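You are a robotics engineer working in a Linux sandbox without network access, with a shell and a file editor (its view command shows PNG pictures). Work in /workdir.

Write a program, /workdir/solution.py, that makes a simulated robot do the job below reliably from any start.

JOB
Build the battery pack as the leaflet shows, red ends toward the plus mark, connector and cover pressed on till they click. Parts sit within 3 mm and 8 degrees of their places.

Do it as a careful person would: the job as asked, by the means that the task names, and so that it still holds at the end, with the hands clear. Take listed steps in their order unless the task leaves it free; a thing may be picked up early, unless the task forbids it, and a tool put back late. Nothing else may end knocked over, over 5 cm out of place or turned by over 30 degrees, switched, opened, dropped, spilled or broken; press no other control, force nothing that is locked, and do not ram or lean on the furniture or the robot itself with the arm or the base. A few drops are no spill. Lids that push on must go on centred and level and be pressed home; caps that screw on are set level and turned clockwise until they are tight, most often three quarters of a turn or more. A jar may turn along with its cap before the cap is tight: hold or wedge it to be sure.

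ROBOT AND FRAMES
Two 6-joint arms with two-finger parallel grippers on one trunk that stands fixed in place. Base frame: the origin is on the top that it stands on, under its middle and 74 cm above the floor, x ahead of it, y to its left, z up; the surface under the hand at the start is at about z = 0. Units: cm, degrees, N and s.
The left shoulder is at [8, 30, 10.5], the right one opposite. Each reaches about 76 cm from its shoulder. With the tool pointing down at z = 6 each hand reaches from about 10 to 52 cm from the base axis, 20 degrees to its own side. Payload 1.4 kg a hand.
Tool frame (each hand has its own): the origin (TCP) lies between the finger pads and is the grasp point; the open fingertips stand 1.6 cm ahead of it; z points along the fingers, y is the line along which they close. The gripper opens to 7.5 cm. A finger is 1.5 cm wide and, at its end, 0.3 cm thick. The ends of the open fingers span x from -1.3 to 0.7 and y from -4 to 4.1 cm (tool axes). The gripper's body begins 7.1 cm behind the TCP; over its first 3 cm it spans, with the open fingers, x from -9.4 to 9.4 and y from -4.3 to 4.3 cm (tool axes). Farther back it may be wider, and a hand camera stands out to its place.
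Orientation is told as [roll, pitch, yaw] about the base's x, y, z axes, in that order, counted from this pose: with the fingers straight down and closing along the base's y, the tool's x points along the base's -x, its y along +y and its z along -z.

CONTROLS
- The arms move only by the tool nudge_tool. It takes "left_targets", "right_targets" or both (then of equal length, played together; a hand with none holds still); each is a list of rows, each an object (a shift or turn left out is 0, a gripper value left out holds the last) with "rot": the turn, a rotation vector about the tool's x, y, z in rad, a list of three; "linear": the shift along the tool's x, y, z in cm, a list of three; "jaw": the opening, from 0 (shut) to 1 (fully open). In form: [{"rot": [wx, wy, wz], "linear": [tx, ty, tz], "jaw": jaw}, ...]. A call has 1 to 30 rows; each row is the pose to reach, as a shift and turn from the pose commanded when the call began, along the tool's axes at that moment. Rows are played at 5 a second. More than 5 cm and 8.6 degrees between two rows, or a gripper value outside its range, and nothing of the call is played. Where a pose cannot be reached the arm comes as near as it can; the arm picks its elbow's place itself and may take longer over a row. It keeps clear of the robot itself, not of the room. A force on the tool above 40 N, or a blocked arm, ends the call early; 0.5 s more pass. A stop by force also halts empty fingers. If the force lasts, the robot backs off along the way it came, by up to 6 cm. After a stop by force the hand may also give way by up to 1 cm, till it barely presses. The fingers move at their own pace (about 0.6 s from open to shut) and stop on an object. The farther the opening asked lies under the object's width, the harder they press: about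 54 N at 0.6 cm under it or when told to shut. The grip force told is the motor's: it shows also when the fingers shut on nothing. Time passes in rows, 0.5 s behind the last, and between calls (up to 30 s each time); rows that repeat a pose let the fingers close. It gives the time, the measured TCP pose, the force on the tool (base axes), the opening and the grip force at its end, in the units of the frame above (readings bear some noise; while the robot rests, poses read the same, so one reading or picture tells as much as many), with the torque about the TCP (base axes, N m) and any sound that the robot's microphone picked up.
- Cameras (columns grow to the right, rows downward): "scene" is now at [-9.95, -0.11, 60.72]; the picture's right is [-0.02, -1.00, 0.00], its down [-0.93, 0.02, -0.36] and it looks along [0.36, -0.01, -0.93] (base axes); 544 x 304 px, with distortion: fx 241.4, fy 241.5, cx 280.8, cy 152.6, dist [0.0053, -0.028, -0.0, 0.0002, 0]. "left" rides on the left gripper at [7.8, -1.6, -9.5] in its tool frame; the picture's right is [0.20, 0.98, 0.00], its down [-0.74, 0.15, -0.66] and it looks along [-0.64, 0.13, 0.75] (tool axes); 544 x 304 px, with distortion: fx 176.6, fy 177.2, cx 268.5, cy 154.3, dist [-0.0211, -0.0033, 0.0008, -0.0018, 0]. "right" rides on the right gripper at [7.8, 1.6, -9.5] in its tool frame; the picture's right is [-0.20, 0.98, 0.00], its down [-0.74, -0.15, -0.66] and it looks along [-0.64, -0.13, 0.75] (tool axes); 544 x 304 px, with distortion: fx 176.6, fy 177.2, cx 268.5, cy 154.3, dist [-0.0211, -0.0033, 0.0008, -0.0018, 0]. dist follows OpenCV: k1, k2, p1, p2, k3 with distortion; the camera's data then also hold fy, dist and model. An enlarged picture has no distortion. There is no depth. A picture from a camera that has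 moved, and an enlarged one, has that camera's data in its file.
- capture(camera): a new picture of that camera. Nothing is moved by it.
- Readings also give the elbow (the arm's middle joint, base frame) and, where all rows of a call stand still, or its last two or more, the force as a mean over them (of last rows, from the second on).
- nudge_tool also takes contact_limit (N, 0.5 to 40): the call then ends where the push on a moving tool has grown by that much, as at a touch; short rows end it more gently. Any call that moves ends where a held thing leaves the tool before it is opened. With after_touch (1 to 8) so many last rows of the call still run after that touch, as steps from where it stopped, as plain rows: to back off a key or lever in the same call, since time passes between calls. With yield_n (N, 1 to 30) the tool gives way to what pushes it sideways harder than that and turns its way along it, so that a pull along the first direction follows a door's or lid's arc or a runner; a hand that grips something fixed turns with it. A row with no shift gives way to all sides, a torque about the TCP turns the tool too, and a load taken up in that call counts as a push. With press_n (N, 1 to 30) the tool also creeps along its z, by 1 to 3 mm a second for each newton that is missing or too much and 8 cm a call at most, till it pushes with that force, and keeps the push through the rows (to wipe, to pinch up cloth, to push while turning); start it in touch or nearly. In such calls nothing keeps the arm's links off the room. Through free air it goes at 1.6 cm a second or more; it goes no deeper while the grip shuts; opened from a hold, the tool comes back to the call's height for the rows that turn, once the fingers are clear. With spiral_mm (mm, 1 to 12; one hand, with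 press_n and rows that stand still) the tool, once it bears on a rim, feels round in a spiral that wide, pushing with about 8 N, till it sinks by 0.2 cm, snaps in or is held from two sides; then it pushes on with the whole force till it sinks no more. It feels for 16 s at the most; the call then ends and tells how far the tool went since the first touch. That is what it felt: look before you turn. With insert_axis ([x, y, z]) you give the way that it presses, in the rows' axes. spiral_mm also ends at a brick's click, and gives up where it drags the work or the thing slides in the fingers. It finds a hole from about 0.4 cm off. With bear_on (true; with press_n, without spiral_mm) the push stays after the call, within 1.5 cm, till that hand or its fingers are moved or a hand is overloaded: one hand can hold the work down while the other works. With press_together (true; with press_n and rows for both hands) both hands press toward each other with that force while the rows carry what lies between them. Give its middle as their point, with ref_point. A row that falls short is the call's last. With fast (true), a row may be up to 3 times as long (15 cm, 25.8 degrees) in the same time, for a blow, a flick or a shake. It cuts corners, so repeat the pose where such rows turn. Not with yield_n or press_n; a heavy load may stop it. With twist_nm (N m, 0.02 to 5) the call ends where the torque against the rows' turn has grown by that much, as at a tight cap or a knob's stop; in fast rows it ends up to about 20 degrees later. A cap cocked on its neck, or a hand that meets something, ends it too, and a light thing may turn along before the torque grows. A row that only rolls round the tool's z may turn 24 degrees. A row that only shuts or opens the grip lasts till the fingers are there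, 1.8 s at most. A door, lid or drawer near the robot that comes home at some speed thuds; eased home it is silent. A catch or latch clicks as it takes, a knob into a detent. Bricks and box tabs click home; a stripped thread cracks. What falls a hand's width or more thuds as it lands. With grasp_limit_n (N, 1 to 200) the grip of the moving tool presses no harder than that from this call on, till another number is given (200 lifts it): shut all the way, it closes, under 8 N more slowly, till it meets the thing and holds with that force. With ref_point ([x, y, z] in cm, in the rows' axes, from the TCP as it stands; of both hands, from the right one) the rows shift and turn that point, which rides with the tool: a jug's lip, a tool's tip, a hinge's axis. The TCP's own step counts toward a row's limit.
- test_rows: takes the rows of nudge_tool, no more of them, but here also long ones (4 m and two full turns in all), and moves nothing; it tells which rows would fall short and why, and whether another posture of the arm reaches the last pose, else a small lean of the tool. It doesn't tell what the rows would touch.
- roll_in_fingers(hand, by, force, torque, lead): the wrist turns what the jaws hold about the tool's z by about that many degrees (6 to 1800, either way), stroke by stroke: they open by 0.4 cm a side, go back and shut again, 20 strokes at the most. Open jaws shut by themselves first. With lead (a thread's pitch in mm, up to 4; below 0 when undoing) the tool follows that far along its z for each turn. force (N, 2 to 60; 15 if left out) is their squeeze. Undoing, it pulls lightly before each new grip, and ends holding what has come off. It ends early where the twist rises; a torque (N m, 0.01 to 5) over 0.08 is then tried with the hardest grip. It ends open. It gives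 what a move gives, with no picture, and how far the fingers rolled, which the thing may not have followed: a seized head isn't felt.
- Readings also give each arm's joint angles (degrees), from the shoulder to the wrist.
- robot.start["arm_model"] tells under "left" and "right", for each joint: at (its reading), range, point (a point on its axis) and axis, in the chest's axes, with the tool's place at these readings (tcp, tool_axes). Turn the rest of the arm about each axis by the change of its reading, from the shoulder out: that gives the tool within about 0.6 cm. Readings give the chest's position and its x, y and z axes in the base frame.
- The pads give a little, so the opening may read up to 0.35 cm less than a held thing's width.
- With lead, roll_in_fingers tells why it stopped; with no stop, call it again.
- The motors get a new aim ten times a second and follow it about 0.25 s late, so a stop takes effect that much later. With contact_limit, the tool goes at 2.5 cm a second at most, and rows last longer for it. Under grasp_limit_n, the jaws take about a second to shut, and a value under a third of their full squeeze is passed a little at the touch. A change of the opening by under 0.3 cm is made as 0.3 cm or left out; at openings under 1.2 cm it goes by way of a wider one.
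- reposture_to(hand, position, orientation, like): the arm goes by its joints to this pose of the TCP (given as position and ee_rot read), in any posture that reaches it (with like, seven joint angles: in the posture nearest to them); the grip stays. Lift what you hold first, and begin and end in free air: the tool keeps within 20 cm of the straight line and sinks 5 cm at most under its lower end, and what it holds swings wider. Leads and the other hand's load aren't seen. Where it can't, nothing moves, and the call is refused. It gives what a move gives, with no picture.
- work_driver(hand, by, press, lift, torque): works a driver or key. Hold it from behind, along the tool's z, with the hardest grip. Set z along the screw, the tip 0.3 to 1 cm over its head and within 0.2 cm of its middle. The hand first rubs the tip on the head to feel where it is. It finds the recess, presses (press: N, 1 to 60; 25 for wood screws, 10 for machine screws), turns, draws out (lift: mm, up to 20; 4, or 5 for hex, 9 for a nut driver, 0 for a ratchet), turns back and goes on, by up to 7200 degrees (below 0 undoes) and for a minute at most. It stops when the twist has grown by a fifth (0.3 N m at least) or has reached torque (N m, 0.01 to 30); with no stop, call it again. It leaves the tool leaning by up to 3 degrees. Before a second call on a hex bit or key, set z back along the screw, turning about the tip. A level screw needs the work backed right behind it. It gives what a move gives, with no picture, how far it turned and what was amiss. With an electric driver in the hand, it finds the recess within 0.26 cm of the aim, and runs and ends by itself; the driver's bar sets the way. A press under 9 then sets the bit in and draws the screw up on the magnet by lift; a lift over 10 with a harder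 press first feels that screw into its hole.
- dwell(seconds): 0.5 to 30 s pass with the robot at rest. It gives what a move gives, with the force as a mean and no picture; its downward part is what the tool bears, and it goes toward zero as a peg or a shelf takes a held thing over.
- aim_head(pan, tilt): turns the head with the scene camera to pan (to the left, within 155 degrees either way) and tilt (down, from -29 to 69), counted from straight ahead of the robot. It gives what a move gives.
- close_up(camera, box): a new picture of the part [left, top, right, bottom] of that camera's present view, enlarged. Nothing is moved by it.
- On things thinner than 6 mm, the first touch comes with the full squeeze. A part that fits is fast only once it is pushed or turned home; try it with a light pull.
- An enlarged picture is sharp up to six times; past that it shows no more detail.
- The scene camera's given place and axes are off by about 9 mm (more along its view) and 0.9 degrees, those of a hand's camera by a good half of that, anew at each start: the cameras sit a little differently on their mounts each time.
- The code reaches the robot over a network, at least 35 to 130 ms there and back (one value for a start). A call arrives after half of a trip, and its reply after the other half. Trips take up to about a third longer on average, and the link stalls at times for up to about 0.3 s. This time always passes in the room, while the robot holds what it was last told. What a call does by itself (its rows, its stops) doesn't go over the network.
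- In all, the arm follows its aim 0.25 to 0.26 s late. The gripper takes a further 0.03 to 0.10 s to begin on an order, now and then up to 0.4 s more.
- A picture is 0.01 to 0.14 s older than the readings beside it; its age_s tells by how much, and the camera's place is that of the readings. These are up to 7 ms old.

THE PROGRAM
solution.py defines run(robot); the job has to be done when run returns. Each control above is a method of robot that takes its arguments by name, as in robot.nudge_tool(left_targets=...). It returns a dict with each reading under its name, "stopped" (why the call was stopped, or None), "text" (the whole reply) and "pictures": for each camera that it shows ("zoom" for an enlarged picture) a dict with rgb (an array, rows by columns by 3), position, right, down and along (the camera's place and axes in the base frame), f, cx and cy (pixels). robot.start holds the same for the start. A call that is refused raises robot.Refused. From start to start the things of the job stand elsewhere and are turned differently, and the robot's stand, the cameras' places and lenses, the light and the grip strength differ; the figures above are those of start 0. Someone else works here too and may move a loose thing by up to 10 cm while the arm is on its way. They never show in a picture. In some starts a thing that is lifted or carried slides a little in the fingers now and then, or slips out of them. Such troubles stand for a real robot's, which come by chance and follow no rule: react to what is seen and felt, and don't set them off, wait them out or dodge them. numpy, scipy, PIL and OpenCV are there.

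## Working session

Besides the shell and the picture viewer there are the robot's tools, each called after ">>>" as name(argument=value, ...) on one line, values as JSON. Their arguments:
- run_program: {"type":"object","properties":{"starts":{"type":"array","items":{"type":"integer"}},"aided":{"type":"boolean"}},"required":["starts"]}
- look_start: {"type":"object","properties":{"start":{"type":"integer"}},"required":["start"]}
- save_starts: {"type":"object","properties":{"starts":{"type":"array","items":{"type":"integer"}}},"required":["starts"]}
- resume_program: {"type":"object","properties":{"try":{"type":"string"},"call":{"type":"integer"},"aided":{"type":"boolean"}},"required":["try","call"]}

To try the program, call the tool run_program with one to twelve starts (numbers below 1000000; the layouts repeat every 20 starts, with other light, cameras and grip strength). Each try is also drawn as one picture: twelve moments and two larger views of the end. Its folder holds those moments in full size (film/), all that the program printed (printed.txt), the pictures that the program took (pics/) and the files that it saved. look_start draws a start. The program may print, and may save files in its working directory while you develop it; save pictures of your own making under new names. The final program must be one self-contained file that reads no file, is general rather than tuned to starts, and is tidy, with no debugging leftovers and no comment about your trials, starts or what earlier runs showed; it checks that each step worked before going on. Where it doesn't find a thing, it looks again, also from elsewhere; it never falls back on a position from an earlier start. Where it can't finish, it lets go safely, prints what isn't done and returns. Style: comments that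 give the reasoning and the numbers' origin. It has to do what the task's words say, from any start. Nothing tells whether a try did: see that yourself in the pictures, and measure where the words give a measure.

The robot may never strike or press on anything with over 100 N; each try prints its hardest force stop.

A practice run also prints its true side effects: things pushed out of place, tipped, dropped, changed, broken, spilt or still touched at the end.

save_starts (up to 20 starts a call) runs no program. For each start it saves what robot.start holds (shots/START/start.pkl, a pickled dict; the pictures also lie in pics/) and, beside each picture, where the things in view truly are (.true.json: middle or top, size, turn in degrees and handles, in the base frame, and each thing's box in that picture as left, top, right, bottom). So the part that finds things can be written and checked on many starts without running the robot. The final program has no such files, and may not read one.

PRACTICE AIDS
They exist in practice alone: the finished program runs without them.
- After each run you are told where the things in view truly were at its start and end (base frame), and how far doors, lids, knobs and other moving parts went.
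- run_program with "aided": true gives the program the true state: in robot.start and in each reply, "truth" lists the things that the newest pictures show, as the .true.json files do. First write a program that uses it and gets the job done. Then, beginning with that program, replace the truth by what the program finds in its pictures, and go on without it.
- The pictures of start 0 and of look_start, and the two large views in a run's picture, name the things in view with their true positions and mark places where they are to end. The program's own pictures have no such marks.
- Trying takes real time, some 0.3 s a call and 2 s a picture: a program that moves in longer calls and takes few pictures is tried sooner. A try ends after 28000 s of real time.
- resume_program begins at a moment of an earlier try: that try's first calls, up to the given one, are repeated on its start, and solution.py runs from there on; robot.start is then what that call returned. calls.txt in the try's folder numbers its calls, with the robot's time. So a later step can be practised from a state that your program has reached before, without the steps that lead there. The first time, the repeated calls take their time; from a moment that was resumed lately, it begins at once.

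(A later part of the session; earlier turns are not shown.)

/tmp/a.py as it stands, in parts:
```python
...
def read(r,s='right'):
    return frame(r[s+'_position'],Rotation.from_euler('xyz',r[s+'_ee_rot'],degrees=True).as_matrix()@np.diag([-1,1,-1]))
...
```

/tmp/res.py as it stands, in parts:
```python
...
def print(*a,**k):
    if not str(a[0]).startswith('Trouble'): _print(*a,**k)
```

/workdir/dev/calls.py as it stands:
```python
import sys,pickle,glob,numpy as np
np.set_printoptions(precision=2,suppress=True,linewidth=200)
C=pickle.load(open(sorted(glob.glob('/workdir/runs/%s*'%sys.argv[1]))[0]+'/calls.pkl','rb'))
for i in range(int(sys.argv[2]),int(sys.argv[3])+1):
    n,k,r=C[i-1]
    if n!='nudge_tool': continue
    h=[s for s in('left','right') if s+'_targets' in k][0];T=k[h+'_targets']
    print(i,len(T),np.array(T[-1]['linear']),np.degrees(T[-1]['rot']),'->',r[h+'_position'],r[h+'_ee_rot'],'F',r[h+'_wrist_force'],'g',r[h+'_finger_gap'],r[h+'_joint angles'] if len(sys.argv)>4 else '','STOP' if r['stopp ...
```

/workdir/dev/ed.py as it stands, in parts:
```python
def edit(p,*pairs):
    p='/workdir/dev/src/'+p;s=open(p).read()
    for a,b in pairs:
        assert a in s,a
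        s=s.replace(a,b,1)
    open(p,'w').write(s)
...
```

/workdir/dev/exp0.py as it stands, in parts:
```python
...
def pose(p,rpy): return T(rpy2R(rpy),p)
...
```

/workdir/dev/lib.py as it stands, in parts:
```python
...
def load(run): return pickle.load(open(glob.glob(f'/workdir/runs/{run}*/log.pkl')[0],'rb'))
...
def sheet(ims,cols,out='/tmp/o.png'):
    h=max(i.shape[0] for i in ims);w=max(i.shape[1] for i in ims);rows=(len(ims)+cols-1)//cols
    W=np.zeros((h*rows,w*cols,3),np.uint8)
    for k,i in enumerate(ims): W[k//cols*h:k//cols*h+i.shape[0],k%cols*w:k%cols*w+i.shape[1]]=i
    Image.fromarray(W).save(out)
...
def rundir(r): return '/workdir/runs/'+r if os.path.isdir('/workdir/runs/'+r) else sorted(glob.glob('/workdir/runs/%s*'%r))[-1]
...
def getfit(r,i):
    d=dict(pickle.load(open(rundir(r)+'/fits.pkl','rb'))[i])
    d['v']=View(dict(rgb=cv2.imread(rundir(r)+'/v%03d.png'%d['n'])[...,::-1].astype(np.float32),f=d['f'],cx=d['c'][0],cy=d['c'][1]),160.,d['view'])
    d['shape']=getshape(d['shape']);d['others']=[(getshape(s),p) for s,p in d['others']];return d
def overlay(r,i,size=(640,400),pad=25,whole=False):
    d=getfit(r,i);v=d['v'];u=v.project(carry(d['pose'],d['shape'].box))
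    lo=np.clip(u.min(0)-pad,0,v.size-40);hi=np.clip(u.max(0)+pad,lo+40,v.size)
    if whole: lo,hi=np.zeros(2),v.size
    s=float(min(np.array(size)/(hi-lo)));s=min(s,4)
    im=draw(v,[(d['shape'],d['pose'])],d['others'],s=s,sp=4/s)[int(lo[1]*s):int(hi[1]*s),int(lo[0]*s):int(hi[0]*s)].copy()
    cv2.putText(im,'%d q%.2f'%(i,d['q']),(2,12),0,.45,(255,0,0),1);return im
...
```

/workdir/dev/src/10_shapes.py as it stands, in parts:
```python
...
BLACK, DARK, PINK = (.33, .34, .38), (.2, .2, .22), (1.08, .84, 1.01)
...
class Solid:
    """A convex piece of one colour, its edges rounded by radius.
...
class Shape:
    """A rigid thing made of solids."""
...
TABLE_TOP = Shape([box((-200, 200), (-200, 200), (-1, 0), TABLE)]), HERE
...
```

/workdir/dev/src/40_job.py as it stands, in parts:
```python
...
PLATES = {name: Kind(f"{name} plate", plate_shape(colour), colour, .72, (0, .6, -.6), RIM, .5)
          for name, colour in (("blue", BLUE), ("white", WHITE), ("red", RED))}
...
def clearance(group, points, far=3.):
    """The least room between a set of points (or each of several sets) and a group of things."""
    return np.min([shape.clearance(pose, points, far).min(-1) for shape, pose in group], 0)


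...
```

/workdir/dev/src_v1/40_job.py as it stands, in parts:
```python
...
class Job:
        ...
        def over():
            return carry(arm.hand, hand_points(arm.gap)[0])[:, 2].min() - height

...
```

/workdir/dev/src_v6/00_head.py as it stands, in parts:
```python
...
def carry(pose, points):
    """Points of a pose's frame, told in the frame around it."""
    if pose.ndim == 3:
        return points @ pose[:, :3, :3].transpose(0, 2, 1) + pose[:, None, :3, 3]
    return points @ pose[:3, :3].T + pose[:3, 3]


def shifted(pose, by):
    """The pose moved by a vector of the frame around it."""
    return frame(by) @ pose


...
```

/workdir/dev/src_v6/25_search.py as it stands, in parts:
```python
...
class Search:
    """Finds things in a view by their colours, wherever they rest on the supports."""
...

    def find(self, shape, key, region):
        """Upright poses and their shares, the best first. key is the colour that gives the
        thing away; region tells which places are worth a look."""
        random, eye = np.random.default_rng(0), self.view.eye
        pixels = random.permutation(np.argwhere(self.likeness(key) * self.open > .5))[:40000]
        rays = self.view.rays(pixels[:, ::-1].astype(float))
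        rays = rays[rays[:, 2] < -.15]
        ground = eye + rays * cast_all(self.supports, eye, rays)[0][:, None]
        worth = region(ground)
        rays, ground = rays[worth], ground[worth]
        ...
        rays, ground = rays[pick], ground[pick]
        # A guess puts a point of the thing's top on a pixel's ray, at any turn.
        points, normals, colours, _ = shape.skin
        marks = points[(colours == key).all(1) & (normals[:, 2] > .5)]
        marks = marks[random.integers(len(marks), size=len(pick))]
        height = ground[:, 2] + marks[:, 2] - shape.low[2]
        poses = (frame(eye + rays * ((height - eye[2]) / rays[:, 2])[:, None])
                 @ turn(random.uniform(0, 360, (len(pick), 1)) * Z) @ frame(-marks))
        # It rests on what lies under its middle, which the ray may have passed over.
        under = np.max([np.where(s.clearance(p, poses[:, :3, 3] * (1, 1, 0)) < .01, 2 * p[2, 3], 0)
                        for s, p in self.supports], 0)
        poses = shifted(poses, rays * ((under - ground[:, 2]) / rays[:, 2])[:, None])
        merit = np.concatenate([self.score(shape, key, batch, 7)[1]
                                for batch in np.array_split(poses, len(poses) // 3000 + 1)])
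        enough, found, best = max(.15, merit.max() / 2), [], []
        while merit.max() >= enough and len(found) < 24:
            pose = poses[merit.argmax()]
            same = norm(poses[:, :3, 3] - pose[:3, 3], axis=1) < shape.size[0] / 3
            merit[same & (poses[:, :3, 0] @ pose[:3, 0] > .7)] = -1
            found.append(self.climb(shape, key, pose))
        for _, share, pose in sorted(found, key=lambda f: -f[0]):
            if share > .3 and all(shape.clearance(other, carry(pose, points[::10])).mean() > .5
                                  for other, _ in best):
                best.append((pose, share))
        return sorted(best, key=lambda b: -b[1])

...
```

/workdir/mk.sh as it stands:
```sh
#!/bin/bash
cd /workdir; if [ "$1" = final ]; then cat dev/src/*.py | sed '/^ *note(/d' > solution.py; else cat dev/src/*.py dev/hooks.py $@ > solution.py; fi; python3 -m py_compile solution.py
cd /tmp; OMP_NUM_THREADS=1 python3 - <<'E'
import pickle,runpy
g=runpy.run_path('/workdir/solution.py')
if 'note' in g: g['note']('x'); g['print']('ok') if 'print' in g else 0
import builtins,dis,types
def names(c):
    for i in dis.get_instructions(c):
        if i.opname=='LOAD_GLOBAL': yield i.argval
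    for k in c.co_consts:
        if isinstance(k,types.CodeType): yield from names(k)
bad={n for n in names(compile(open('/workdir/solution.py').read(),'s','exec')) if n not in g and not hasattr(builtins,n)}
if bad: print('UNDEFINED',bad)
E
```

>>> run_program(starts=[5000,5020,5040,5013,5014,5015,5016,5017,5018,5019,5023,5026], aided=true)

```text
start 5000: the program ran to its end; ended at 825 s after 563 calls; force stops 0; side effects: none; picture: runs/056_start5000/film.png
truly, at the start (base frame, cm): battery cell middle [15.9, 22.5, 1.5], turned 90.0 degrees; battery cell middle [15.9, 17.9, 1.5], turned 90.0 degrees; battery cell middle [15.9, 13.3, 1.5], turned 90.0 degrees; battery cell middle [15.9, 8.7, 1.5], turned 90.0 degrees; battery cell middle [15.9, 4.1, 1.5], turned 90.0 degrees; battery cell middle [15.4, -2.8, 1.4], turned 92.0 degrees; blue contact plate middle [15.9, -16.9, 1.4], turned -90.0 degrees; white contact plate middle [15.9, -22.1, 1.4], turned -90.0 degrees; red contact plate middle [15.9, -11.7, 1.4], turned -90.0 degrees; protection board middle [0.6, -16.3, 0.9], turned 78.0 degrees; battery connector middle [36.0, -4.7, 0.8], turned -18.0 degrees; battery cover middle [38.2, 11.1, 0.6], turned -87.0 degrees; lid hinge middle [28.9, 36.0, 1.4], turned 0.0 degrees; lid hinge middle [28.9, 41.0, 1.4], turned 0.0 degrees; flat battery middle [37.4, 46.0, 1.3], turned -90.0 degrees; coin cell middle [21.4, 33.0, 1.0], turned -90.0 degrees
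truly, at the end (base frame, cm): battery connector middle [28.3, -12.3, 2.0], turned -90.0 degrees; battery cover middle [28.3, 0.0, 2.8], turned -90.0 degrees; processor middle [21.4, 51.8, 1.0], turned 0.0 degrees; radio card middle [21.4, 45.0, 1.0], turned -90.0 degrees; speaker middle [28.9, 52.5, 1.4], turned -90.0 degrees; memory stick middle [14.6, 39.8, 1.0], turned -90.0 degrees; speaker middle [28.9, 47.3, 1.4], turned -90.0 degrees; port board middle [21.4, 38.5, 1.3], turned -90.0 degrees; lid hinge middle [28.9, 41.0, 1.4], turned 0.0 degrees; coin cell middle [21.4, 33.0, 1.0], turned -90.0 degrees; lid hinge middle [28.9, 36.0, 1.4], turned 0.0 degrees; flat battery middle [37.4, 46.0, 1.3], turned -90.0 degrees; leaflet middle [54.3, 74.0, 13.3], turned -90.0 degrees
Trouble: the cover doesn't sit in its seat.
The pack is built.

start 5020: the program ran to its end; ended at 798 s after 545 calls; force stops 0; side effects: none; picture: runs/056_start5020/film.png
truly, at the start (base frame, cm): battery cell middle [15.9, 22.5, 1.5], turned 90.0 degrees; battery cell middle [15.9, 17.9, 1.5], turned 90.0 degrees; battery cell middle [15.9, 13.3, 1.5], turned 90.0 degrees; battery cell middle [15.9, 8.7, 1.5], turned 90.0 degrees; battery cell middle [15.9, 4.1, 1.5], turned 90.0 degrees; battery cell middle [15.4, -2.8, 1.4], turned 92.0 degrees; blue contact plate middle [15.9, -16.9, 1.4], turned -90.0 degrees; white contact plate middle [15.9, -6.5, 1.4], turned -90.0 degrees; white contact plate middle [15.9, -22.1, 1.4], turned -90.0 degrees; red contact plate middle [15.9, -11.7, 1.4], turned -90.0 degrees; protection board middle [0.6, -16.3, 0.9], turned 78.0 degrees; battery connector middle [36.0, -4.7, 0.8], turned -18.0 degrees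; battery cover middle [38.2, 11.1, 0.6], turned -87.0 degrees; lid hinge middle [28.9, 36.0, 1.4], turned 0.0 degrees; lid hinge middle [28.9, 41.0, 1.4], turned 0.0 degrees; flat battery middle [37.4, 46.0, 1.3], turned -90.0 degrees
truly, at the end (base frame, cm): battery connector middle [28.3, -12.3, 2.0], turned -91.0 degrees; battery cover middle [28.3, 0.0, 2.8], turned -90.0 degrees; processor middle [21.4, 51.8, 1.0], turned 0.0 degrees; radio card middle [21.4, 45.0, 1.0], turned -90.0 degrees; speaker middle [28.9, 52.5, 1.4], turned -90.0 degrees; memory stick middle [14.6, 39.8, 1.0], turned -90.0 degrees; speaker middle [28.9, 47.3, 1.4], turned -90.0 degrees; port board middle [21.4, 38.5, 1.3], turned -90.0 degrees; lid hinge middle [28.9, 41.0, 1.4], turned 0.0 degrees; coin cell middle [21.4, 33.0, 1.0], turned -90.0 degrees; lid hinge middle [28.9, 36.0, 1.4], turned 0.0 degrees; flat battery middle [37.4, 46.0, 1.3], turned -90.0 degrees; leaflet middle [54.3, 74.0, 13.3], turned -90.0 degrees
Trouble: the cover doesn't sit in its seat.
The pack is built.

start 5040: the program ran to its end; ended at 801 s after 586 calls; force stops 0; side effects: none; picture: runs/056_start5040/film.png
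truly, at the start (base frame, cm): battery cell middle [15.9, 22.5, 1.5], turned 90.0 degrees; battery cell middle [15.9, 17.9, 1.5], turned 90.0 degrees; battery cell middle [15.9, 13.3, 1.5], turned 90.0 degrees; battery cell middle [15.9, 8.7, 1.5], turned 90.0 degrees; battery cell middle [15.9, 4.1, 1.5], turned 90.0 degrees; battery cell middle [15.4, -2.8, 1.4], turned 92.0 degrees; blue contact plate middle [15.9, -16.9, 1.4], turned -90.0 degrees; white contact plate middle [15.9, -6.5, 1.4], turned -90.0 degrees; white contact plate middle [15.9, -22.1, 1.4], turned -90.0 degrees; red contact plate middle [15.9, -11.7, 1.4], turned -90.0 degrees; protection board middle [0.6, -16.3, 0.9], turned 78.0 degrees; battery connector middle [36.0, -4.7, 0.8], turned -18.0 degrees; battery cover middle [38.2, 11.1, 0.6], turned -87.0 degrees; lid hinge middle [28.9, 36.0, 1.4], turned 0.0 degrees; lid hinge middle [28.9, 41.0, 1.4], turned 0.0 degrees; flat battery middle [37.4, 46.0, 1.3], turned -90.0 degrees
truly, at the end (base frame, cm): battery connector middle [28.3, -12.3, 2.0], turned -90.0 degrees; battery cover middle [28.3, 0.0, 2.8], turned -90.0 degrees; processor middle [21.4, 51.8, 1.0], turned 0.0 degrees; radio card middle [21.4, 45.0, 1.0], turned -90.0 degrees; speaker middle [28.9, 52.5, 1.4], turned -90.0 degrees; memory stick middle [14.6, 39.8, 1.0], turned -90.0 degrees; speaker middle [28.9, 47.3, 1.4], turned -90.0 degrees; port board middle [21.4, 38.5, 1.3], turned -90.0 degrees; lid hinge middle [28.9, 41.0, 1.4], turned 0.0 degrees; coin cell middle [21.4, 33.0, 1.0], turned -90.0 degrees; lid hinge middle [28.9, 36.0, 1.4], turned 0.0 degrees; flat battery middle [37.4, 46.0, 1.3], turned -90.0 degrees; leaflet middle [54.3, 74.0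, 13.3], turned -90.0 degrees
Trouble: the cover doesn't sit in its seat.
The pack is built.

start 5013: the program ran to its end; ended at 687 s after 490 calls; force stops 0; side effects: none; picture: runs/056_start5013/film.png
truly, at the start (base frame, cm): battery cell middle [25.9, 27.5, 1.5], turned 90.0 degrees; battery cell middle [25.9, 22.9, 1.5], turned 90.0 degrees; battery cell middle [25.9, 18.3, 1.5], turned 90.0 degrees; battery cell middle [25.9, 13.7, 1.5], turned 90.0 degrees; battery cell middle [25.9, 9.1, 1.5], turned 90.0 degrees; battery cell middle [25.6, 2.6, 1.4], turned 86.0 degrees; blue contact plate middle [25.9, -11.9, 1.4], turned -90.0 degrees; white contact plate middle [25.9, -1.5, 1.4], turned -90.0 degrees; white contact plate middle [25.9, -17.1, 1.4], turned -90.0 degrees; red contact plate middle [25.9, -6.7, 1.4], turned -90.0 degrees; protection board middle [36.4, -21.8, 0.9], turned -100.0 degrees; battery connector middle [26.9, -28.6, 0.8], turned 124.0 degrees; battery cover middle [48.3, 15.2, 0.6], turned -89.0 degrees; lid hinge middle [38.9, 41.0, 1.4], turned 0.0 degrees; coin cell middle [31.4, 38.0, 1.0], turned -90.0 degrees; port board middle [31.4, 43.5, 1.3], turned -90.0 degrees
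truly, at the end (base frame, cm): battery cell middle [38.9, 4.9, 2.1], turned 0.0 degrees; battery cell middle [39.1, 12.1, 2.1], turned -180.0 degrees; battery connector middle [38.3, -7.3, 2.0], turned 89.0 degrees; battery cover middle [38.3, 5.0, 2.8], turned -90.0 degrees; memory stick middle [24.6, 55.0, 1.0], turned -90.0 degrees; memory stick middle [24.6, 44.8, 1.0], turned -90.0 degrees; radio card middle [31.4, 50.0, 1.0], turned -90.0 degrees; processor middle [31.4, 56.8, 1.0], turned 0.0 degrees; port board middle [31.4, 43.5, 1.3], turned -90.0 degrees; coin cell middle [31.4, 38.0, 1.0], turned -90.0 degrees; speaker middle [38.9, 52.3, 1.4], turned -90.0 degrees; lid hinge middle [38.9, 46.0, 1.4], turned 0.0 degrees; speaker middle [38.9, 57.5, 1.4], turned -90.0 degrees; lid hinge middle [38.9, 41.0, 1.4], turned 0.0 degrees; flat battery middle [47.4, 51.0, 1.3], turned -90.0 degrees
The pack is built.

start 5014: the program ran to its end; ended at 611 s after 441 calls; force stops 0; side effects: none; picture: runs/056_start5014/film.png
truly, at the start (base frame, cm): battery cell middle [20.9, 17.5, 1.5], turned 90.0 degrees; battery cell middle [20.9, 12.9, 1.5], turned 90.0 degrees; battery cell middle [20.9, 8.3, 1.5], turned 90.0 degrees; battery cell middle [20.9, 3.7, 1.5], turned 90.0 degrees; battery cell middle [20.9, -0.9, 1.5], turned 90.0 degrees; battery cell middle [20.9, -5.5, 1.5], turned 90.0 degrees; blue contact plate middle [20.9, -21.9, 1.4], turned -90.0 degrees; white contact plate middle [20.9, -11.5, 1.4], turned -90.0 degrees; white contact plate middle [20.9, -27.1, 1.4], turned -90.0 degrees; red contact plate middle [20.9, -16.7, 1.4], turned -90.0 degrees; protection board middle [23.0, -37.6, 0.9], turned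 90.0 degrees; battery connector middle [33.6, -24.5, 0.8], turned 101.0 degrees; battery cover middle [41.2, 12.6, 0.6], turned -90.0 degrees; lid hinge middle [33.9, 31.0, 1.4], turned 0.0 degrees; lid hinge middle [33.9, 36.0, 1.4], turned 0.0 degrees; flat battery middle [42.4, 41.0, 1.3], turned -90.0 degrees
truly, at the end (base frame, cm): battery connector middle [33.3, -17.3, 2.0], turned 89.0 degrees; battery cover middle [33.3, -5.0, 2.8], turned -90.0 degrees; memory stick middle [19.6, 45.0, 1.0], turned -90.0 degrees; processor middle [26.4, 46.8, 1.0], turned 0.0 degrees; radio card middle [26.4, 40.0, 1.0], turned -90.0 degrees; memory stick middle [19.6, 34.8, 1.0], turned -90.0 degrees; speaker middle [33.9, 47.5, 1.4], turned -90.0 degrees; speaker middle [33.9, 42.3, 1.4], turned -90.0 degrees; port board middle [26.4, 33.5, 1.3], turned -90.0 degrees; lid hinge middle [33.9, 36.0, 1.4], turned 0.0 degrees; coin cell middle [26.4, 28.0, 1.0], turned -90.0 degrees; lid hinge middle [33.9, 31.0, 1.4], turned 0.0 degrees; flat battery middle [42.4, 41.0, 1.3], turned -90.0 degrees
The pack is built.

start 5015: the program ran to its end; ended at 726 s after 501 calls; force stops 0; side effects: none; picture: runs/056_start5015/film.png
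truly, at the start (base frame, cm): battery cell middle [25.9, 22.5, 1.5], turned 90.0 degrees; battery cell middle [25.9, 17.9, 1.5], turned 90.0 degrees; battery cell middle [25.9, 13.3, 1.5], turned 90.0 degrees; battery cell middle [25.9, 8.7, 1.5], turned 90.0 degrees; battery cell middle [25.9, 4.1, 1.5], turned 90.0 degrees; battery cell middle [25.9, -0.5, 1.5], turned 90.0 degrees; blue contact plate middle [25.9, -16.9, 1.4], turned -90.0 degrees; white contact plate middle [25.9, -6.5, 1.4], turned -90.0 degrees; white contact plate middle [25.9, -22.1, 1.4], turned -90.0 degrees; red contact plate middle [25.9, -11.7, 1.4], turned -90.0 degrees; protection board middle [39.0, -22.3, 0.9], turned -16.0 degrees; battery connector middle [51.3, -27.4, 0.8], turned -12.0 degrees; battery cover middle [48.5, 10.5, 0.6], turned -96.0 degrees; lid hinge middle [38.9, 36.0, 1.4], turned 0.0 degrees; coin cell middle [31.4, 33.0, 1.0], turned -90.0 degrees; lid hinge middle [38.9, 41.0, 1.4], turned 0.0 degrees
truly, at the end (base frame, cm): battery connector middle [38.3, -12.3, 2.0], turned 90.0 degrees; battery cover middle [38.3, 0.0, 2.8], turned -90.0 degrees; memory stick middle [24.6, 50.0, 1.0], turned -90.0 degrees; memory stick middle [24.6, 39.8, 1.0], turned -90.0 degrees; processor middle [31.4, 51.8, 1.0], turned 0.0 degrees; radio card middle [31.4, 45.0, 1.0], turned -90.0 degrees; port board middle [31.4, 38.5, 1.3], turned -90.0 degrees; speaker middle [38.9, 52.5, 1.4], turned -90.0 degrees; speaker middle [38.9, 47.3, 1.4], turned -90.0 degrees; coin cell middle [31.4, 33.0, 1.0], turned -90.0 degrees; lid hinge middle [38.9, 41.0, 1.4], turned 0.0 degrees; lid hinge middle [38.9, 36.0, 1.4], turned 0.0 degrees; flat battery middle [47.4, 46.0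, 1.3], turned -90.0 degrees
The pack is built.

start 5016: the program ran to its end; ended at 686 s after 469 calls; force stops 0; side effects: none; picture: runs/056_start5016/film.png
truly, at the start (base frame, cm): battery cell middle [25.9, 22.5, 1.5], turned 90.0 degrees; battery cell middle [25.9, 17.9, 1.5], turned 90.0 degrees; battery cell middle [25.6, 13.3, 1.5], turned 90.0 degrees; battery cell middle [25.9, 8.7, 1.5], turned 90.0 degrees; battery cell middle [25.9, 4.1, 1.5], turned 90.0 degrees; battery cell middle [26.0, -0.5, 1.5], turned 90.0 degrees; blue contact plate middle [25.9, -16.9, 1.4], turned -90.0 degrees; white contact plate middle [25.9, -6.5, 1.4], turned -90.0 degrees; white contact plate middle [25.9, -22.1, 1.4], turned -90.0 degrees; red contact plate middle [25.9, -11.7, 1.4], turned -90.0 degrees; protection board middle [45.2, -14.7, 1.2], turned -115.0 degrees; battery connector middle [34.3, -18.3, 0.8], turned -54.0 degrees; battery cover middle [47.6, 10.7, 0.6], turned -90.0 degrees; lid hinge middle [38.9, 36.0, 1.4], turned 0.0 degrees; coin cell middle [31.4, 33.0, 1.0], turned -90.0 degrees; lid hinge middle [38.9, 41.0, 1.4], turned 0.0 degrees
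truly, at the end (base frame, cm): battery connector middle [38.3, -12.3, 2.0], turned -91.0 degrees; battery cover middle [38.3, 0.0, 2.8], turned -90.0 degrees; memory stick middle [24.6, 50.0, 1.0], turned -90.0 degrees; memory stick middle [24.6, 39.8, 1.0], turned -90.0 degrees; processor middle [31.4, 51.8, 1.0], turned 0.0 degrees; radio card middle [31.4, 45.0, 1.0], turned -90.0 degrees; port board middle [31.4, 38.5, 1.3], turned -90.0 degrees; speaker middle [38.9, 52.5, 1.4], turned -90.0 degrees; speaker middle [38.9, 47.3, 1.4], turned -90.0 degrees; coin cell middle [31.4, 33.0, 1.0], turned -90.0 degrees; lid hinge middle [38.9, 41.0, 1.4], turned 0.0 degrees; lid hinge middle [38.9, 36.0, 1.4], turned 0.0 degrees; flat battery middle [47.4, 46.0, 1.3], turned -90.0 degrees
The pack is built.

start 5017: the program ran to its end; ended at 663 s after 482 calls; force stops 0; side effects: none; picture: runs/056_start5017/film.png
truly, at the start (base frame, cm): battery cell middle [25.9, 22.5, 1.5], turned 90.0 degrees; battery cell middle [25.9, 17.9, 1.5], turned 90.0 degrees; battery cell middle [25.9, 13.3, 1.5], turned 90.0 degrees; battery cell middle [25.9, 8.7, 1.5], turned 90.0 degrees; battery cell middle [25.8, 4.1, 1.5], turned 90.0 degrees; battery cell middle [26.3, -2.8, 1.4], turned 92.0 degrees; blue contact plate middle [25.9, -16.9, 1.4], turned -90.0 degrees; white contact plate middle [25.9, -6.5, 1.4], turned -90.0 degrees; white contact plate middle [25.9, -22.1, 1.4], turned -90.0 degrees; red contact plate middle [25.9, -11.7, 1.4], turned -90.0 degrees; protection board middle [43.9, -25.7, 0.9], turned -87.0 degrees; battery connector middle [34.0, -18.7, 0.8], turned -13.0 degrees; battery cover middle [48.5, 13.1,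 0.6], turned -88.0 degrees; lid hinge middle [38.9, 36.0, 1.4], turned 0.0 degrees; coin cell middle [31.4, 33.0, 1.0], turned -90.0 degrees; lid hinge middle [38.9, 41.0, 1.4], turned 0.0 degrees
truly, at the end (base frame, cm): battery connector middle [38.3, -12.3, 2.0], turned -90.0 degrees; battery cover middle [38.3, 0.0, 2.8], turned -90.0 degrees; memory stick middle [24.6, 50.0, 1.0], turned -90.0 degrees; memory stick middle [24.6, 39.8, 1.0], turned -90.0 degrees; processor middle [31.4, 51.8, 1.0], turned 0.0 degrees; radio card middle [31.4, 45.0, 1.0], turned -90.0 degrees; port board middle [31.4, 38.5, 1.3], turned -90.0 degrees; speaker middle [38.9, 52.5, 1.4], turned -90.0 degrees; speaker middle [38.9, 47.3, 1.4], turned -90.0 degrees; coin cell middle [31.4, 33.0, 1.0], turned -90.0 degrees; lid hinge middle [38.9, 41.0, 1.4], turned 0.0 degrees; lid hinge middle [38.9, 36.0, 1.4], turned 0.0 degrees; flat battery middle [47.4, 46.0, 1.3], turned -90.0 degrees
The pack is built.

start 5018: the program ran to its end; ended at 676 s after 467 calls; force stops 0; side effects: none; picture: runs/056_start5018/film.png
truly, at the start (base frame, cm): battery cell middle [25.9, 32.5, 1.5], turned 90.0 degrees; battery cell middle [25.9, 27.9, 1.5], turned 90.0 degrees; battery cell middle [26.4, 23.3, 1.5], turned 90.0 degrees; battery cell middle [25.9, 18.7, 1.5], turned 90.0 degrees; battery cell middle [25.9, 14.1, 1.5], turned 90.0 degrees; battery cell middle [26.0, 6.6, 1.4], turned 91.0 degrees; blue contact plate middle [25.9, -6.9, 1.4], turned -90.0 degrees; white contact plate middle [25.9, 3.5, 1.4], turned -90.0 degrees; white contact plate middle [25.9, -12.1, 1.4], turned -90.0 degrees; red contact plate middle [25.9, -1.7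, 1.4], turned -90.0 degrees; protection board middle [28.6, -22.6, 0.9], turned -45.0 degrees; battery connector middle [18.2, -0.1, 0.8], turned 27.0 degrees; battery cover middle [46.3, 22.9, 0.6], turned -73.0 degrees; coin cell middle [31.4, 43.0, 1.0], turned -90.0 degrees; lid hinge middle [38.9, 46.0, 1.4], turned 0.0 degrees; port board middle [31.4, 48.5, 1.3], turned -90.0 degrees
truly, at the end (base frame, cm): battery cell middle [39.1, 10.0, 2.1], turned 0.0 degrees; battery cell middle [39.0, 17.1, 2.1], turned 180.0 degrees; battery connector middle [38.3, -2.3, 2.0], turned -90.0 degrees; battery cover middle [38.3, 10.0, 2.8], turned -90.0 degrees; memory stick middle [24.6, 49.8, 1.0], turned -90.0 degrees; memory stick middle [24.6, 60.0, 1.0], turned -90.0 degrees; port board middle [31.4, 48.5, 1.3], turned -90.0 degrees; radio card middle [31.4, 55.0, 1.0], turned -90.0 degrees; coin cell middle [31.4, 43.0, 1.0], turned -90.0 degrees; processor middle [31.4, 61.8, 1.0], turned 0.0 degrees; lid hinge middle [38.9, 51.0, 1.4], turned 0.0 degrees; lid hinge middle [38.9, 46.0, 1.4], turned 0.0 degrees; speaker middle [38.9, 57.3, 1.4], turned -90.0 degrees; speaker middle [38.9, 62.5, 1.4], turned -90.0 degrees; flat battery middle [47.4, 56.0, 1.3], turned -90.0 degrees
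The pack is built.

start 5019: the program ran to its end; ended at 647 s after 471 calls; force stops 0; side effects: none; picture: runs/056_start5019/film.png
truly, at the start (base frame, cm): battery cell middle [20.9, 17.5, 1.5], turned 90.0 degrees; battery cell middle [20.9, 12.9, 1.5], turned 90.0 degrees; battery cell middle [20.9, 8.3, 1.5], turned 90.0 degrees; battery cell middle [20.9, 3.7, 1.5], turned 90.0 degrees; battery cell middle [20.9, -0.9, 1.5], turned 90.0 degrees; battery cell middle [20.9, -5.5, 1.5], turned 90.0 degrees; blue contact plate middle [20.9, -21.9, 1.4], turned -90.0 degrees; white contact plate middle [20.9, -11.5, 1.4], turned -90.0 degrees; white contact plate middle [20.9, -27.1, 1.4], turned -90.0 degrees; red contact plate middle [20.9, -16.7, 1.4], turned -90.0 degrees; protection board middle [1.8, -13.0, 0.9], turned -32.0 degrees; battery connector middle [38.5, -33.7, 0.8], turned 22.0 degrees; battery cover middle [43.4, 17.9, 0.7], turned -94.0 degrees; lid hinge middle [33.9, 31.0, 1.4], turned 0.0 degrees; lid hinge middle [33.9, 36.0, 1.4], turned 0.0 degrees; flat battery middle [42.4, 41.0, 1.3], turned -90.0 degrees
truly, at the end (base frame, cm): battery connector middle [33.3, -17.3, 2.0], turned 91.0 degrees; battery cover middle [33.3, -5.0, 2.8], turned -90.0 degrees; memory stick middle [19.6, 45.0, 1.0], turned -90.0 degrees; processor middle [26.4, 46.8, 1.0], turned 0.0 degrees; radio card middle [26.4, 40.0, 1.0], turned -90.0 degrees; memory stick middle [19.6, 34.8, 1.0], turned -90.0 degrees; speaker middle [33.9, 47.5, 1.4], turned -90.0 degrees; speaker middle [33.9, 42.3, 1.4], turned -90.0 degrees; port board middle [26.4, 33.5, 1.3], turned -90.0 degrees; lid hinge middle [33.9, 36.0, 1.4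], turned 0.0 degrees; coin cell middle [26.4, 28.0, 1.0], turned -90.0 degrees; lid hinge middle [33.9, 31.0, 1.4], turned 0.0 degrees; flat battery middle [42.4, 41.0, 1.3], turned -90.0 degrees
The pack is built.

start 5023: the program ran to its end; ended at 818 s after 574 calls; force stops 0; side effects: none; picture: runs/056_start5023/film.png
truly, at the start (base frame, cm): battery cell middle [25.9, 22.5, 1.5], turned 90.0 degrees; battery cell middle [25.9, 17.9, 1.5], turned 90.0 degrees; battery cell middle [25.9, 13.3, 1.5], turned 90.0 degrees; battery cell middle [25.9, 8.7, 1.5], turned 90.0 degrees; battery cell middle [25.9, 4.1, 1.5], turned 90.0 degrees; battery cell middle [25.9, -0.5, 1.5], turned 90.0 degrees; blue contact plate middle [25.9, -16.9, 1.4], turned -90.0 degrees; white contact plate middle [25.9, -6.5, 1.4], turned -90.0 degrees; white contact plate middle [25.9, -22.1, 1.4], turned -90.0 degrees; red contact plate middle [25.9, -11.7, 1.4], turned -90.0 degrees; protection board middle [36.6, -27.7, 0.9], turned -44.0 degrees; battery connector middle [35.3, -18.3, 0.8], turned 131.0 degrees; battery cover middle [47.6, 3.3, 0.6], turned -91.0 degrees; lid hinge middle [38.9, 36.0, 1.4], turned 0.0 degrees; coin cell middle [31.4, 33.0, 1.0], turned -90.0 degrees; lid hinge middle [38.9, 41.0, 1.4], turned 0.0 degrees
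truly, at the end (base frame, cm): battery connector middle [38.3, -12.3, 2.0], turned 89.0 degrees; battery cover middle [38.3, 0.0, 2.8], turned -90.0 degrees; memory stick middle [24.6, 50.0, 1.0], turned -90.0 degrees; memory stick middle [24.6, 39.8, 1.0], turned -90.0 degrees; processor middle [31.4, 51.8, 1.0], turned 0.0 degrees; radio card middle [31.4, 45.0, 1.0], turned -90.0 degrees; port board middle [31.4, 38.5, 1.3], turned -90.0 degrees; speaker middle [38.9, 52.5, 1.4], turned -90.0 degrees; speaker middle [38.9, 47.3, 1.4], turned -90.0 degrees; coin cell middle [31.4, 33.0, 1.0], turned -90.0 degrees; lid hinge middle [38.9, 41.0, 1.4], turned 0.0 degrees; lid hinge middle [38.9, 36.0, 1.4], turned 0.0 degrees; flat battery middle [47.4, 46.0, 1.3], turned -90.0 degrees
Trouble: the fingers didn't close on the white plate.
The pack is built.

start 5026: the program ran to its end; ended at 720 s after 534 calls; force stops 0; side effects: none; picture: runs/056_start5026/film.png
truly, at the start (base frame, cm): battery cell middle [25.9, 27.5, 1.5], turned 90.0 degrees; battery cell middle [25.9, 22.9, 1.5], turned 90.0 degrees; battery cell middle [25.9, 18.3, 1.5], turned 90.0 degrees; battery cell middle [25.9, 13.7, 1.5], turned 90.0 degrees; battery cell middle [25.9, 9.1, 1.5], turned 90.0 degrees; battery cell middle [25.9, 4.5, 1.5], turned 90.0 degrees; blue contact plate middle [25.9, -11.9, 1.4], turned -90.0 degrees; white contact plate middle [25.9, -1.5, 1.4], turned -90.0 degrees; white contact plate middle [25.9, -17.1, 1.4], turned -90.0 degrees; red contact plate middle [25.9, -6.7, 1.4], turned -90.0 degrees; protection board middle [42.8, -21.6, 0.9], turned -32.0 degrees; battery connector middle [32.9, -23.0, 0.8], turned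 -138.0 degrees; battery cover middle [47.7, 19.5, 0.6], turned -81.0 degrees; lid hinge middle [38.9, 41.0, 1.4], turned 0.0 degrees; coin cell middle [31.4, 38.0, 1.0], turned -90.0 degrees; port board middle [31.4, 43.5, 1.3], turned -90.0 degrees
truly, at the end (base frame, cm): battery cell middle [36.7, 5.0, 2.1], turned 0.0 degrees; battery connector middle [38.3, -7.3, 2.0], turned -90.0 degrees; battery cover middle [38.3, 5.0, 2.8], turned -91.0 degrees; memory stick middle [24.6, 55.0, 1.0], turned -90.0 degrees; memory stick middle [24.6, 44.8, 1.0], turned -90.0 degrees; radio card middle [31.4, 50.0, 1.0], turned -90.0 degrees; processor middle [31.4, 56.8, 1.0], turned 0.0 degrees; port board middle [31.4, 43.5, 1.3], turned -90.0 degrees; coin cell middle [31.4, 38.0, 1.0], turned -90.0 degrees; speaker middle [38.9, 52.3, 1.4], turned -90.0 degrees; speaker middle [38.9, 57.5, 1.4], turned -90.0 degrees; lid hinge middle [38.9, 46.0, 1.4], turned 0.0 degrees; lid hinge middle [38.9, 41.0, 1.4], turned 0.0 degrees; flat battery middle [47.4, 51.0, 1.3], turned -90.0 degrees
The pack is built.
```

```bash
cd /workdir; grep -l leant runs/05[456]*/notes.txt; grep -B16 -m1 TROUBLE runs/056_start5023/notes.txt | cut -c1-170; grep -A14 -m1 TROUBLE runs/056_start5023/notes.txt | grep -v "locate " | cut -c1-200; for s in 5000 5020 5040; do awk '/MISSEAT/{f=1} f' runs/056_start$s/notes.txt | grep -E "MISS|located|fetch|TROUBLE|set_down|place |\] left" | cut -c1-130; done
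```

```text
[160]    miss [0.34 0.23 1.91]
[164]    fit108 fitted jig q0.69 n1069 [-0.07 -0.03  0.02  0.18 -0.01  0.03  0.01]
[164]    load q0.44 [-0.    0.    0.   -0.    0.   -0.01] 
[164]    miss [0.13 0.05 0.04]
[174] left [-0.11 -0.11  0.02  0.14 -0.19  0.02] 0 0
[175]    gap 1.19 -> 1.21 0.0
[178]    fit112 fitted jig q0.65 n1249 [-0.04 -0.11  0.    0.09 -0.05 -0.26  0.01]
[178]    fit114 looks_seated blue plate q0.55 n75 [ 0.06 -0.   -0.03  0.    1.05  0.    0.  ]
[178] seated blue plate [-0.06  0.   -0.03 -0.   -1.05  0.  ] 0.55
[178] plan left white plate [-12.36  -6.39   1.4 ] grasp [-0.3   0.    1.78] [ 0.  0. -1.] seat [-0.36  3.55  2.1 ]
[178] pick left white plate t=223
[180]    identify white plate [(0.64, -11.4, -6.4)]
[180]    sighted [0.69, 0.69] [   0.94   -0.05   -0.5    -0.16    0.   -179.73]
[184]    last white plate q0.60 n72 [-0.39 -0.12  0.    0.    0.02 -0.07]
[192]    gap 0 -> 1.29 59.0
[193]    gap 2.59 -> 2.57 0.0
[193] TROUBLE the fingers didn't close on the white plate
[193] TROUBLE the fingers didn't close on the white plate
[195] retrieve t=233
[441] MISSEAT [0.6 0.  0. ]
[455] left [-0.04 -0.01  0.97 -0.34 -0.66 -0.17] 0 0
[490]    located [(0.48, True, 0.2, -0.2, 2.7), (0.48, True, 0.2, -0.2, 2.7), (0.47, True, 0.2, -0.2, 2.7), (0.47, True, 0.2, -0.2
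[490]    fetch left 1.2 [-1.3   0.    1.35] [ 0.  0. -1.] -1.2 [ 0.16 -0.18  2.72] [-0.02  0.01  1.  ]
[497] TROUBLE the cover doesn't sit in its seat
[498] set_down left t=643
[530] place left cover t=699
[542] left [-0.01 -0.01  0.27  0.01 -0.27  0.1 ] 0 0
[424] MISSEAT [0.   0.75 0.  ]
[432] left [ 0.1  -0.13  0.05 -0.29 -0.37 -0.19] 0 0
[468]    located [(0.55, True, 0.2, 0.6, 2.5), (0.54, True, 0.2, 0.6, 2.5), (0.54, True, 0.2, 0.6, 2.5), (0.54, True, 0.2, 0.6, 2.
[468]    fetch left 1.2 [-1.3   0.    1.35] [ 0.  0. -1.] -1.2 [0.22 0.57 2.47] [-0.01 -0.01  1.  ]
[476] TROUBLE the cover doesn't sit in its seat
[477] set_down left t=624
[510] place left cover t=688
[525] left [ 0.03  0.02  0.22 -0.16 -0.36  0.26] 0 0
[481] MISSEAT [0.   0.75 0.  ]
[492] left [ 0.13  0.01  0.44 -0.18 -0.4  -0.21] 0 0
[516]    located [(0.47, True, 0.2, 0.6, 3.1), (0.47, True, 0.2, 0.6, 3.1), (0.47, True, 0.2, 0.6, 3.1), (0.47, True, 0.2, 0.6, 3.
[516]    fetch left 1.2 [-1.3   0.    1.35] [ 0.  0. -1.] -1.2 [0.23 0.59 3.1 ] [-0.01  0.05  1.  ]
[525] TROUBLE the cover doesn't sit in its seat
[526] set_down left t=626
[557] place left cover t=651
[566] left [ 0.07  0.07  0.2  -0.15 -0.48  0.07] 0 0
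```

```bash
cd /workdir && cat > /tmp/t.py <<'E'
exec(open('/workdir/dev/lib.py').read())
r='runs/056_start5023'
S=pickle.load(open(r+'/states.pkl','rb'))
s=S[178]
for c,p in s['pads']: print('pad',carry(p,c).min(0).round(1),carry(p,c).max(0).round(1))
print([(n,p[:3,3].round(1).tolist()) for n,p in s['loose']])
F=pickle.load(open(r+'/fits.pkl','rb'))
ids=[i for i,f in enumerate(F) if f['n'] in(180,184) and f['shape']=='white plate']
for i in ids: print(i,F[i]['n'],F[i]['guess'][:3,3].round(2),F[i]['pose'][:3,3].round(2),round(F[i]['q'],2),F[i]['view'][:3,3].round(1))
sheet([overlay(r[5:],i,pad=60) for i in (ids[0],ids[-2],ids[-1])]+[overlay(r[5:],ids[0],whole=True)],2)
E
python3 /tmp/t.py; python3 dev/calls.py 056_start5023 184 194 | cut -c1-200
```

```text
pad [-16.4 -25.2   0. ] [-8.6 25.   0.5]
pad [  8.3 -22.8   0. ] [11.8 -9.6  0.5]
pad [-16.4  30.7   0. ] [13.2 54.7  0.5]
[('cover', [9.5, 3.2, 0.6]), ('cell', [-12.4, 13.2, 1.4]), ('cell', [-12.4, 8.7, 1.4]), ('cell', [-12.5, -0.6, 1.4]), ('cell', [-12.4, 17.8, 1.4]), ('cell', [-12.5, 22.4, 1.4]), ('cell', [-12.4, 4.2, 1.4]), ('connector', [-3.0, -18.3, 0.8]), ('white plate', [-12.4, -22.1, 1.4]), ('white plate', [-12.4, -6.4, 1.4]), ('red plate', [-12.4, -11.6, 1.4])]
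115 180 [-11.67  -6.42   0.9 ] [-11.43  -6.43   0.9 ] 0.69 [-20.8 -11.8  16.7]
116 180 [-12.67  -6.42   0.9 ] [-12.14  -6.43   0.9 ] 0.62 [-20.8 -11.8  16.7]
117 180 [-10.67  -6.41   0.9 ] [-11.    -6.44   0.9 ] 0.58 [-20.8 -11.8  16.7]
118 180 [-13.67  -6.43   0.9 ] [-13.96  -6.45   0.9 ] 0.38 [-20.8 -11.8  16.7]
119 180 [-9.67 -6.41  0.9 ] [-9.7  -6.43  0.9 ] 0.39 [-20.8 -11.8  16.7]
120 180 [-12.36  -6.39   1.4 ] [-11.91  -6.61   1.4 ] 0.6 [-20.8 -11.8  16.7]
121 184 [-11.43  -6.43   0.9 ] [-11.81  -6.56   0.9 ] 0.6 [-19.8  -8.1  13.1]
185 3 [-0.07 -0.04  1.09] [-0.01 -0.04  0.  ] -> [26.53, -6.82, 3.05] [-0.9, -0.1, -2.9] F [0.1, -0.9, -0.4] g 2.54  
186 2 [-0.02  0.    0.2 ] [-0.06  0.1  -0.08] -> [26.56, -6.9, 2.92] [-1.0, -0.2, -2.9] F [-0.7, -1.4, 0.8] g 2.54  
187 2 [0.   0.05 0.11] [-0.13  0.17 -0.08] -> [26.54, -6.77, 2.55] [-0.6, 0.2, -2.8] F [-0.2, 0.2, -0.2] g 2.54  
188 2 [-0.02 -0.04 -0.15] [ 0.15 -0.1  -0.  ] -> [26.63, -6.86, 2.66] [-0.7, 0.1, -2.8] F [-1.7, 1.9, -0.3] g 2.54  
189 2 [ 0.05  0.02 -0.08] [ 0.08 -0.03 -0.  ] -> [26.65, -6.8, 2.59] [-0.7, 0.0, -2.6] F [4.2, -6.1, 1.7] g 2.54  
190 2 [ 0.06 -0.02 -0.12] [0.08 0.04 0.13] -> [26.49, -6.85, 2.58] [-0.7, 0.2, -2.8] F [0.7, -1.7, -0.1] g 2.54  
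191 2 [-0.05  0.02 -0.13] [ 0.08 -0.1  -0.  ] -> [26.47, -6.75, 2.59] [-0.7, 0.3, -2.8] F [1.0, -1.7, -0.3] g 2.54  
192 2 [0. 0. 0.] [-0.  0. -0.] -> [26.5, -6.99, 2.58] [-1.4, 0.4, -2.7] F [1.7, -1.1, -0.2] g 1.29  
193 2 [0. 0. 0.] [-0.  0. -0.] -> [26.47, -6.84, 2.57] [-0.9, 0.3, -2.7] F [0.4, 0.0, -0.2] g 2.57  
194 4 [ 0.01 -0.07 -3.92] [-0.  0. -0.] -> [26.46, -6.81, 6.47] [-0.7, 0.5, -2.8] F [0.8, -0.3, -1.2] g 2.57  
```

View /tmp/o.png

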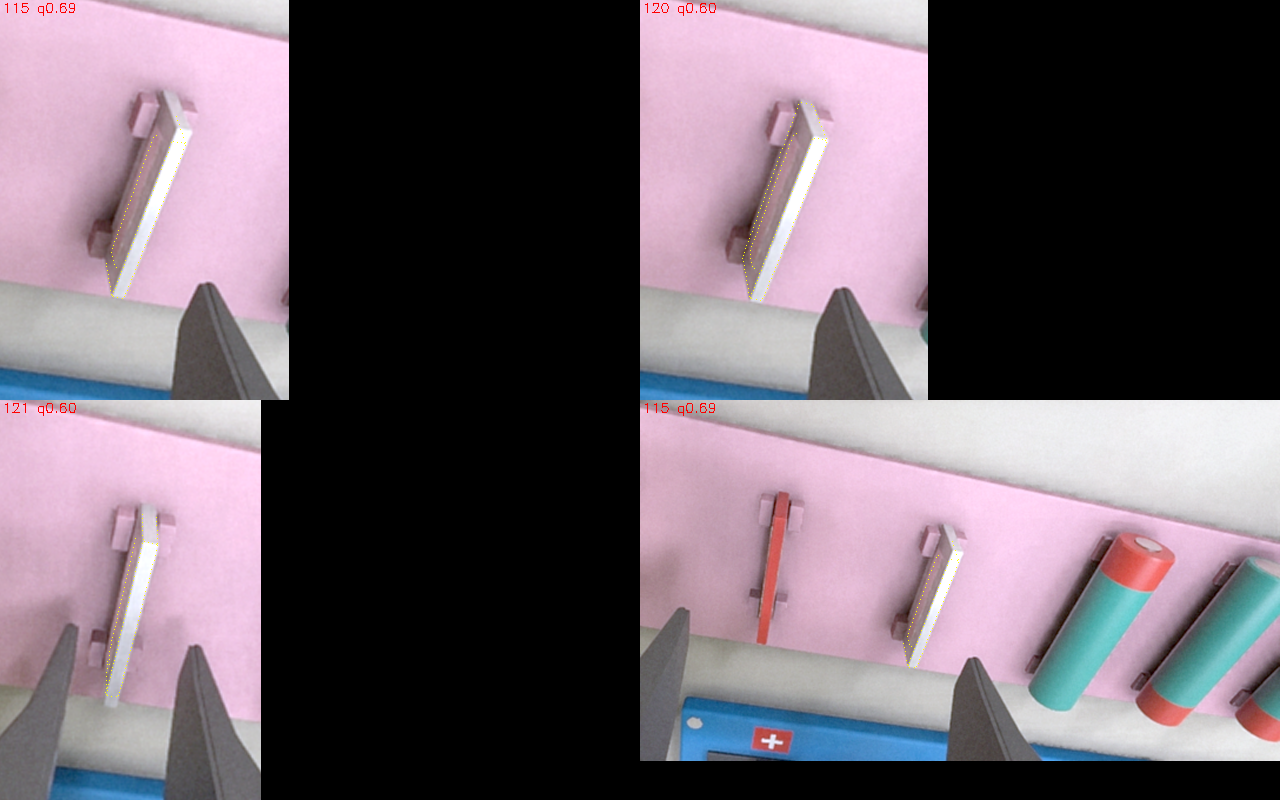

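```bash
cd /workdir && python3 - <<'E'
exec(open('/workdir/dev/ed.py').read())
edit('25_search.py',
('''        # It rests on what lies under its middle, which the ray may have passed over.
        under = np.max([np.where(s.clearance(p, poses[:, :3, 3] * (1, 1, 0)) < .01, 2 * p[2, 3], 0)
                        for s, p in self.supports], 0)
        poses = shifted(poses, rays * ((under - ground[:, 2]) / rays[:, 2])[:, None])
''','''        poses = self.rested(shape, poses)
'''),
('''                best.append((pose, share))
''','''                best.append((self.rested(shape, pose[None])[0], share))
'''),
('''    def find(self, shape, key, region):
''','''    def rested(self, shape, poses):
        """Poses moved along the line of sight till they rest on what lies under their middle."""
        middles = poses[:, :3, 3]
        under = np.max([np.where(s.clearance(p, middles * (1, 1, 0)) < .01, 2 * p[2, 3], 0)
                        for s, p in self.supports], 0)
        rays = middles - self.view.eye
        return shifted(poses, rays * ((under - shape.low[2] - middles[:, 2]) / rays[:, 2])[:, None])

    def find(self, shape, key, region):
'''),
)
E
ls dev; cat > /tmp/t.py <<'E'
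exec(open('/workdir/dev/lib.py').read())
r='056_start5023'
s=pickle.load(open(rundir(r)+'/states.pkl','rb'))[178]
d=getfit(r,115);pads=[(Shape([Solid(c,PINK)]),p) for c,p in s['pads']]
se=Search(d['v'],[TABLE_TOP,*pads]);k=PLATES['white'];before=getfit(r,120)['guess']
print([(p[:3,3].round(2),round(sh,2)) for p,sh in se.find(k.shape,k.key,lambda p:k.shape.clearance(before,p)<2)])
E
python3 /tmp/t.py; grep -h "sighted" runs/05[0-6]*/notes.txt | python3 -c "
import sys,re,numpy as np
z=[float(re.findall(r'\[([^\[\]]*)\]',l)[-1].split()[2]) for l in sys.stdin]
z=np.array(z);print(len(z),(abs(z)>.4).sum())"
```

```text
ba0.pkl
ba0.py
ba1.pkl
ba1.py
ba1_pre.pkl
calls.py
col.py
coverbias.py
cs.pkl
dn.sh
drop.py
ds.py
ed.py
ev.py
exp0.py
fing.pkl
fing.py
fing2.pkl
fing2.py
first.py
firsts.pkl
ft.py
hist.py
hooks.py
kin1.py
lib.py
lv.py
misseat.py
model.py
ov.py
parts0.pkl
parts0.py
parts1.py
parts2.py
parts3.pkl
parts3.py
parts4.py
pr.py
routes.py
sba.py
slides.py
src
src_v1
src_v2
src_v3
src_v4
src_v5
src_v6
st.py
state.py
survey.py
surveys.pkl
t1.py
t2.py
t3.py
t4.py
t5.py
t6.py
t7.py
t8.py
t9.py
tomo.py
tools.py
tr.py
unused.py
[(array([-12.02,  -6.58,   1.4 ]), np.float64(0.93))]
1252 45
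```

```bash
cd /workdir && python3 - <<'E'
import glob,re,collections
c=collections.Counter()
for f in sorted(glob.glob('/workdir/runs/05[0-356]*/notes.txt')):
    k=None
    for l in open(f):
        m=re.search(r'\] pick \w+ (.*) t=',l)
        if m:k=m.group(1)
        if 'sighted' in l:
            z=float(re.findall(r'\[([^\[\]]*)\]',l)[-1].split()[2])
            if abs(z)>.4:c[k,round(z*2)/2,int(f.split('start')[1][:-10])%20]+=1
print(c)
E
cat dev/ev.py | head -30; ./mk.sh
```

```text
Counter({('cover', 0.5, 8): 2, ('cover', -0.5, 19): 2, ('blue plate', -0.5, 3): 1, ('cover', 2.0, 0): 1, ('cover', -0.5, 7): 1, ('cover', 0.5, 2): 1, ('cover', -0.5, 17): 1, ('white plate', -0.5, 3): 1})
"events: loose things that moved untouched, held things that slid, drops"
import sys,pickle,glob,re,numpy as np
np.set_printoptions(precision=1,suppress=True,linewidth=200)
for d in sorted(sum((glob.glob('/workdir/runs/%s*'%a) for a in sys.argv[1].split(',')),[])):
    C=pickle.load(open(d+'/calls.pkl','rb'));known=[];out=[];prev=None
    for i,(n,k,r) in enumerate(C):
        t=r.get('text','')
        if re.search('thud|left the|leaves|slip|slid',t): out.append('%d %s'%(i+1,[l[:110] for l in t.split('\n') if re.search('thud|left the|leaves|slip|slid',l)]))
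        if n!='close_up': continue
        est=r.get('est');J=-r['base']
        for t in r.get('truth',[]):
            c=np.array(t['centre'])
            if any(m==t['name'] and np.linalg.norm(c-p)<.7 for m,p in known): continue
            held=est and np.linalg.norm((est[0][1]@est[0][2])[:3,3]+J-c)<4.5
            incase=abs(c[0]-J[0])<4.5 and abs(c[1]-J[1])<14.5 and c[2]>1.9
            if not held and not incase:
                cnt=sum(m==t['name'] for m,p in known);lim={'battery cell':6,'white contact plate':2,'lid hinge':2,'memory stick':2,'speaker':2}.get(t['name'],1)
                if cnt>=lim: out.append('%d moved %s to %s tilt %s'%(i+1,t['name'],c,t.get('tilt')))
                known.append((t['name'],c))
    print(d.split('/')[-1],len(C),'; '.join(out)[:600])
```

```bash
cd /workdir && rm -rf dev/src_v7 && cp -r dev/src dev/src_v7 && ./mk.sh dev/drop.py
```

```text
ok
```

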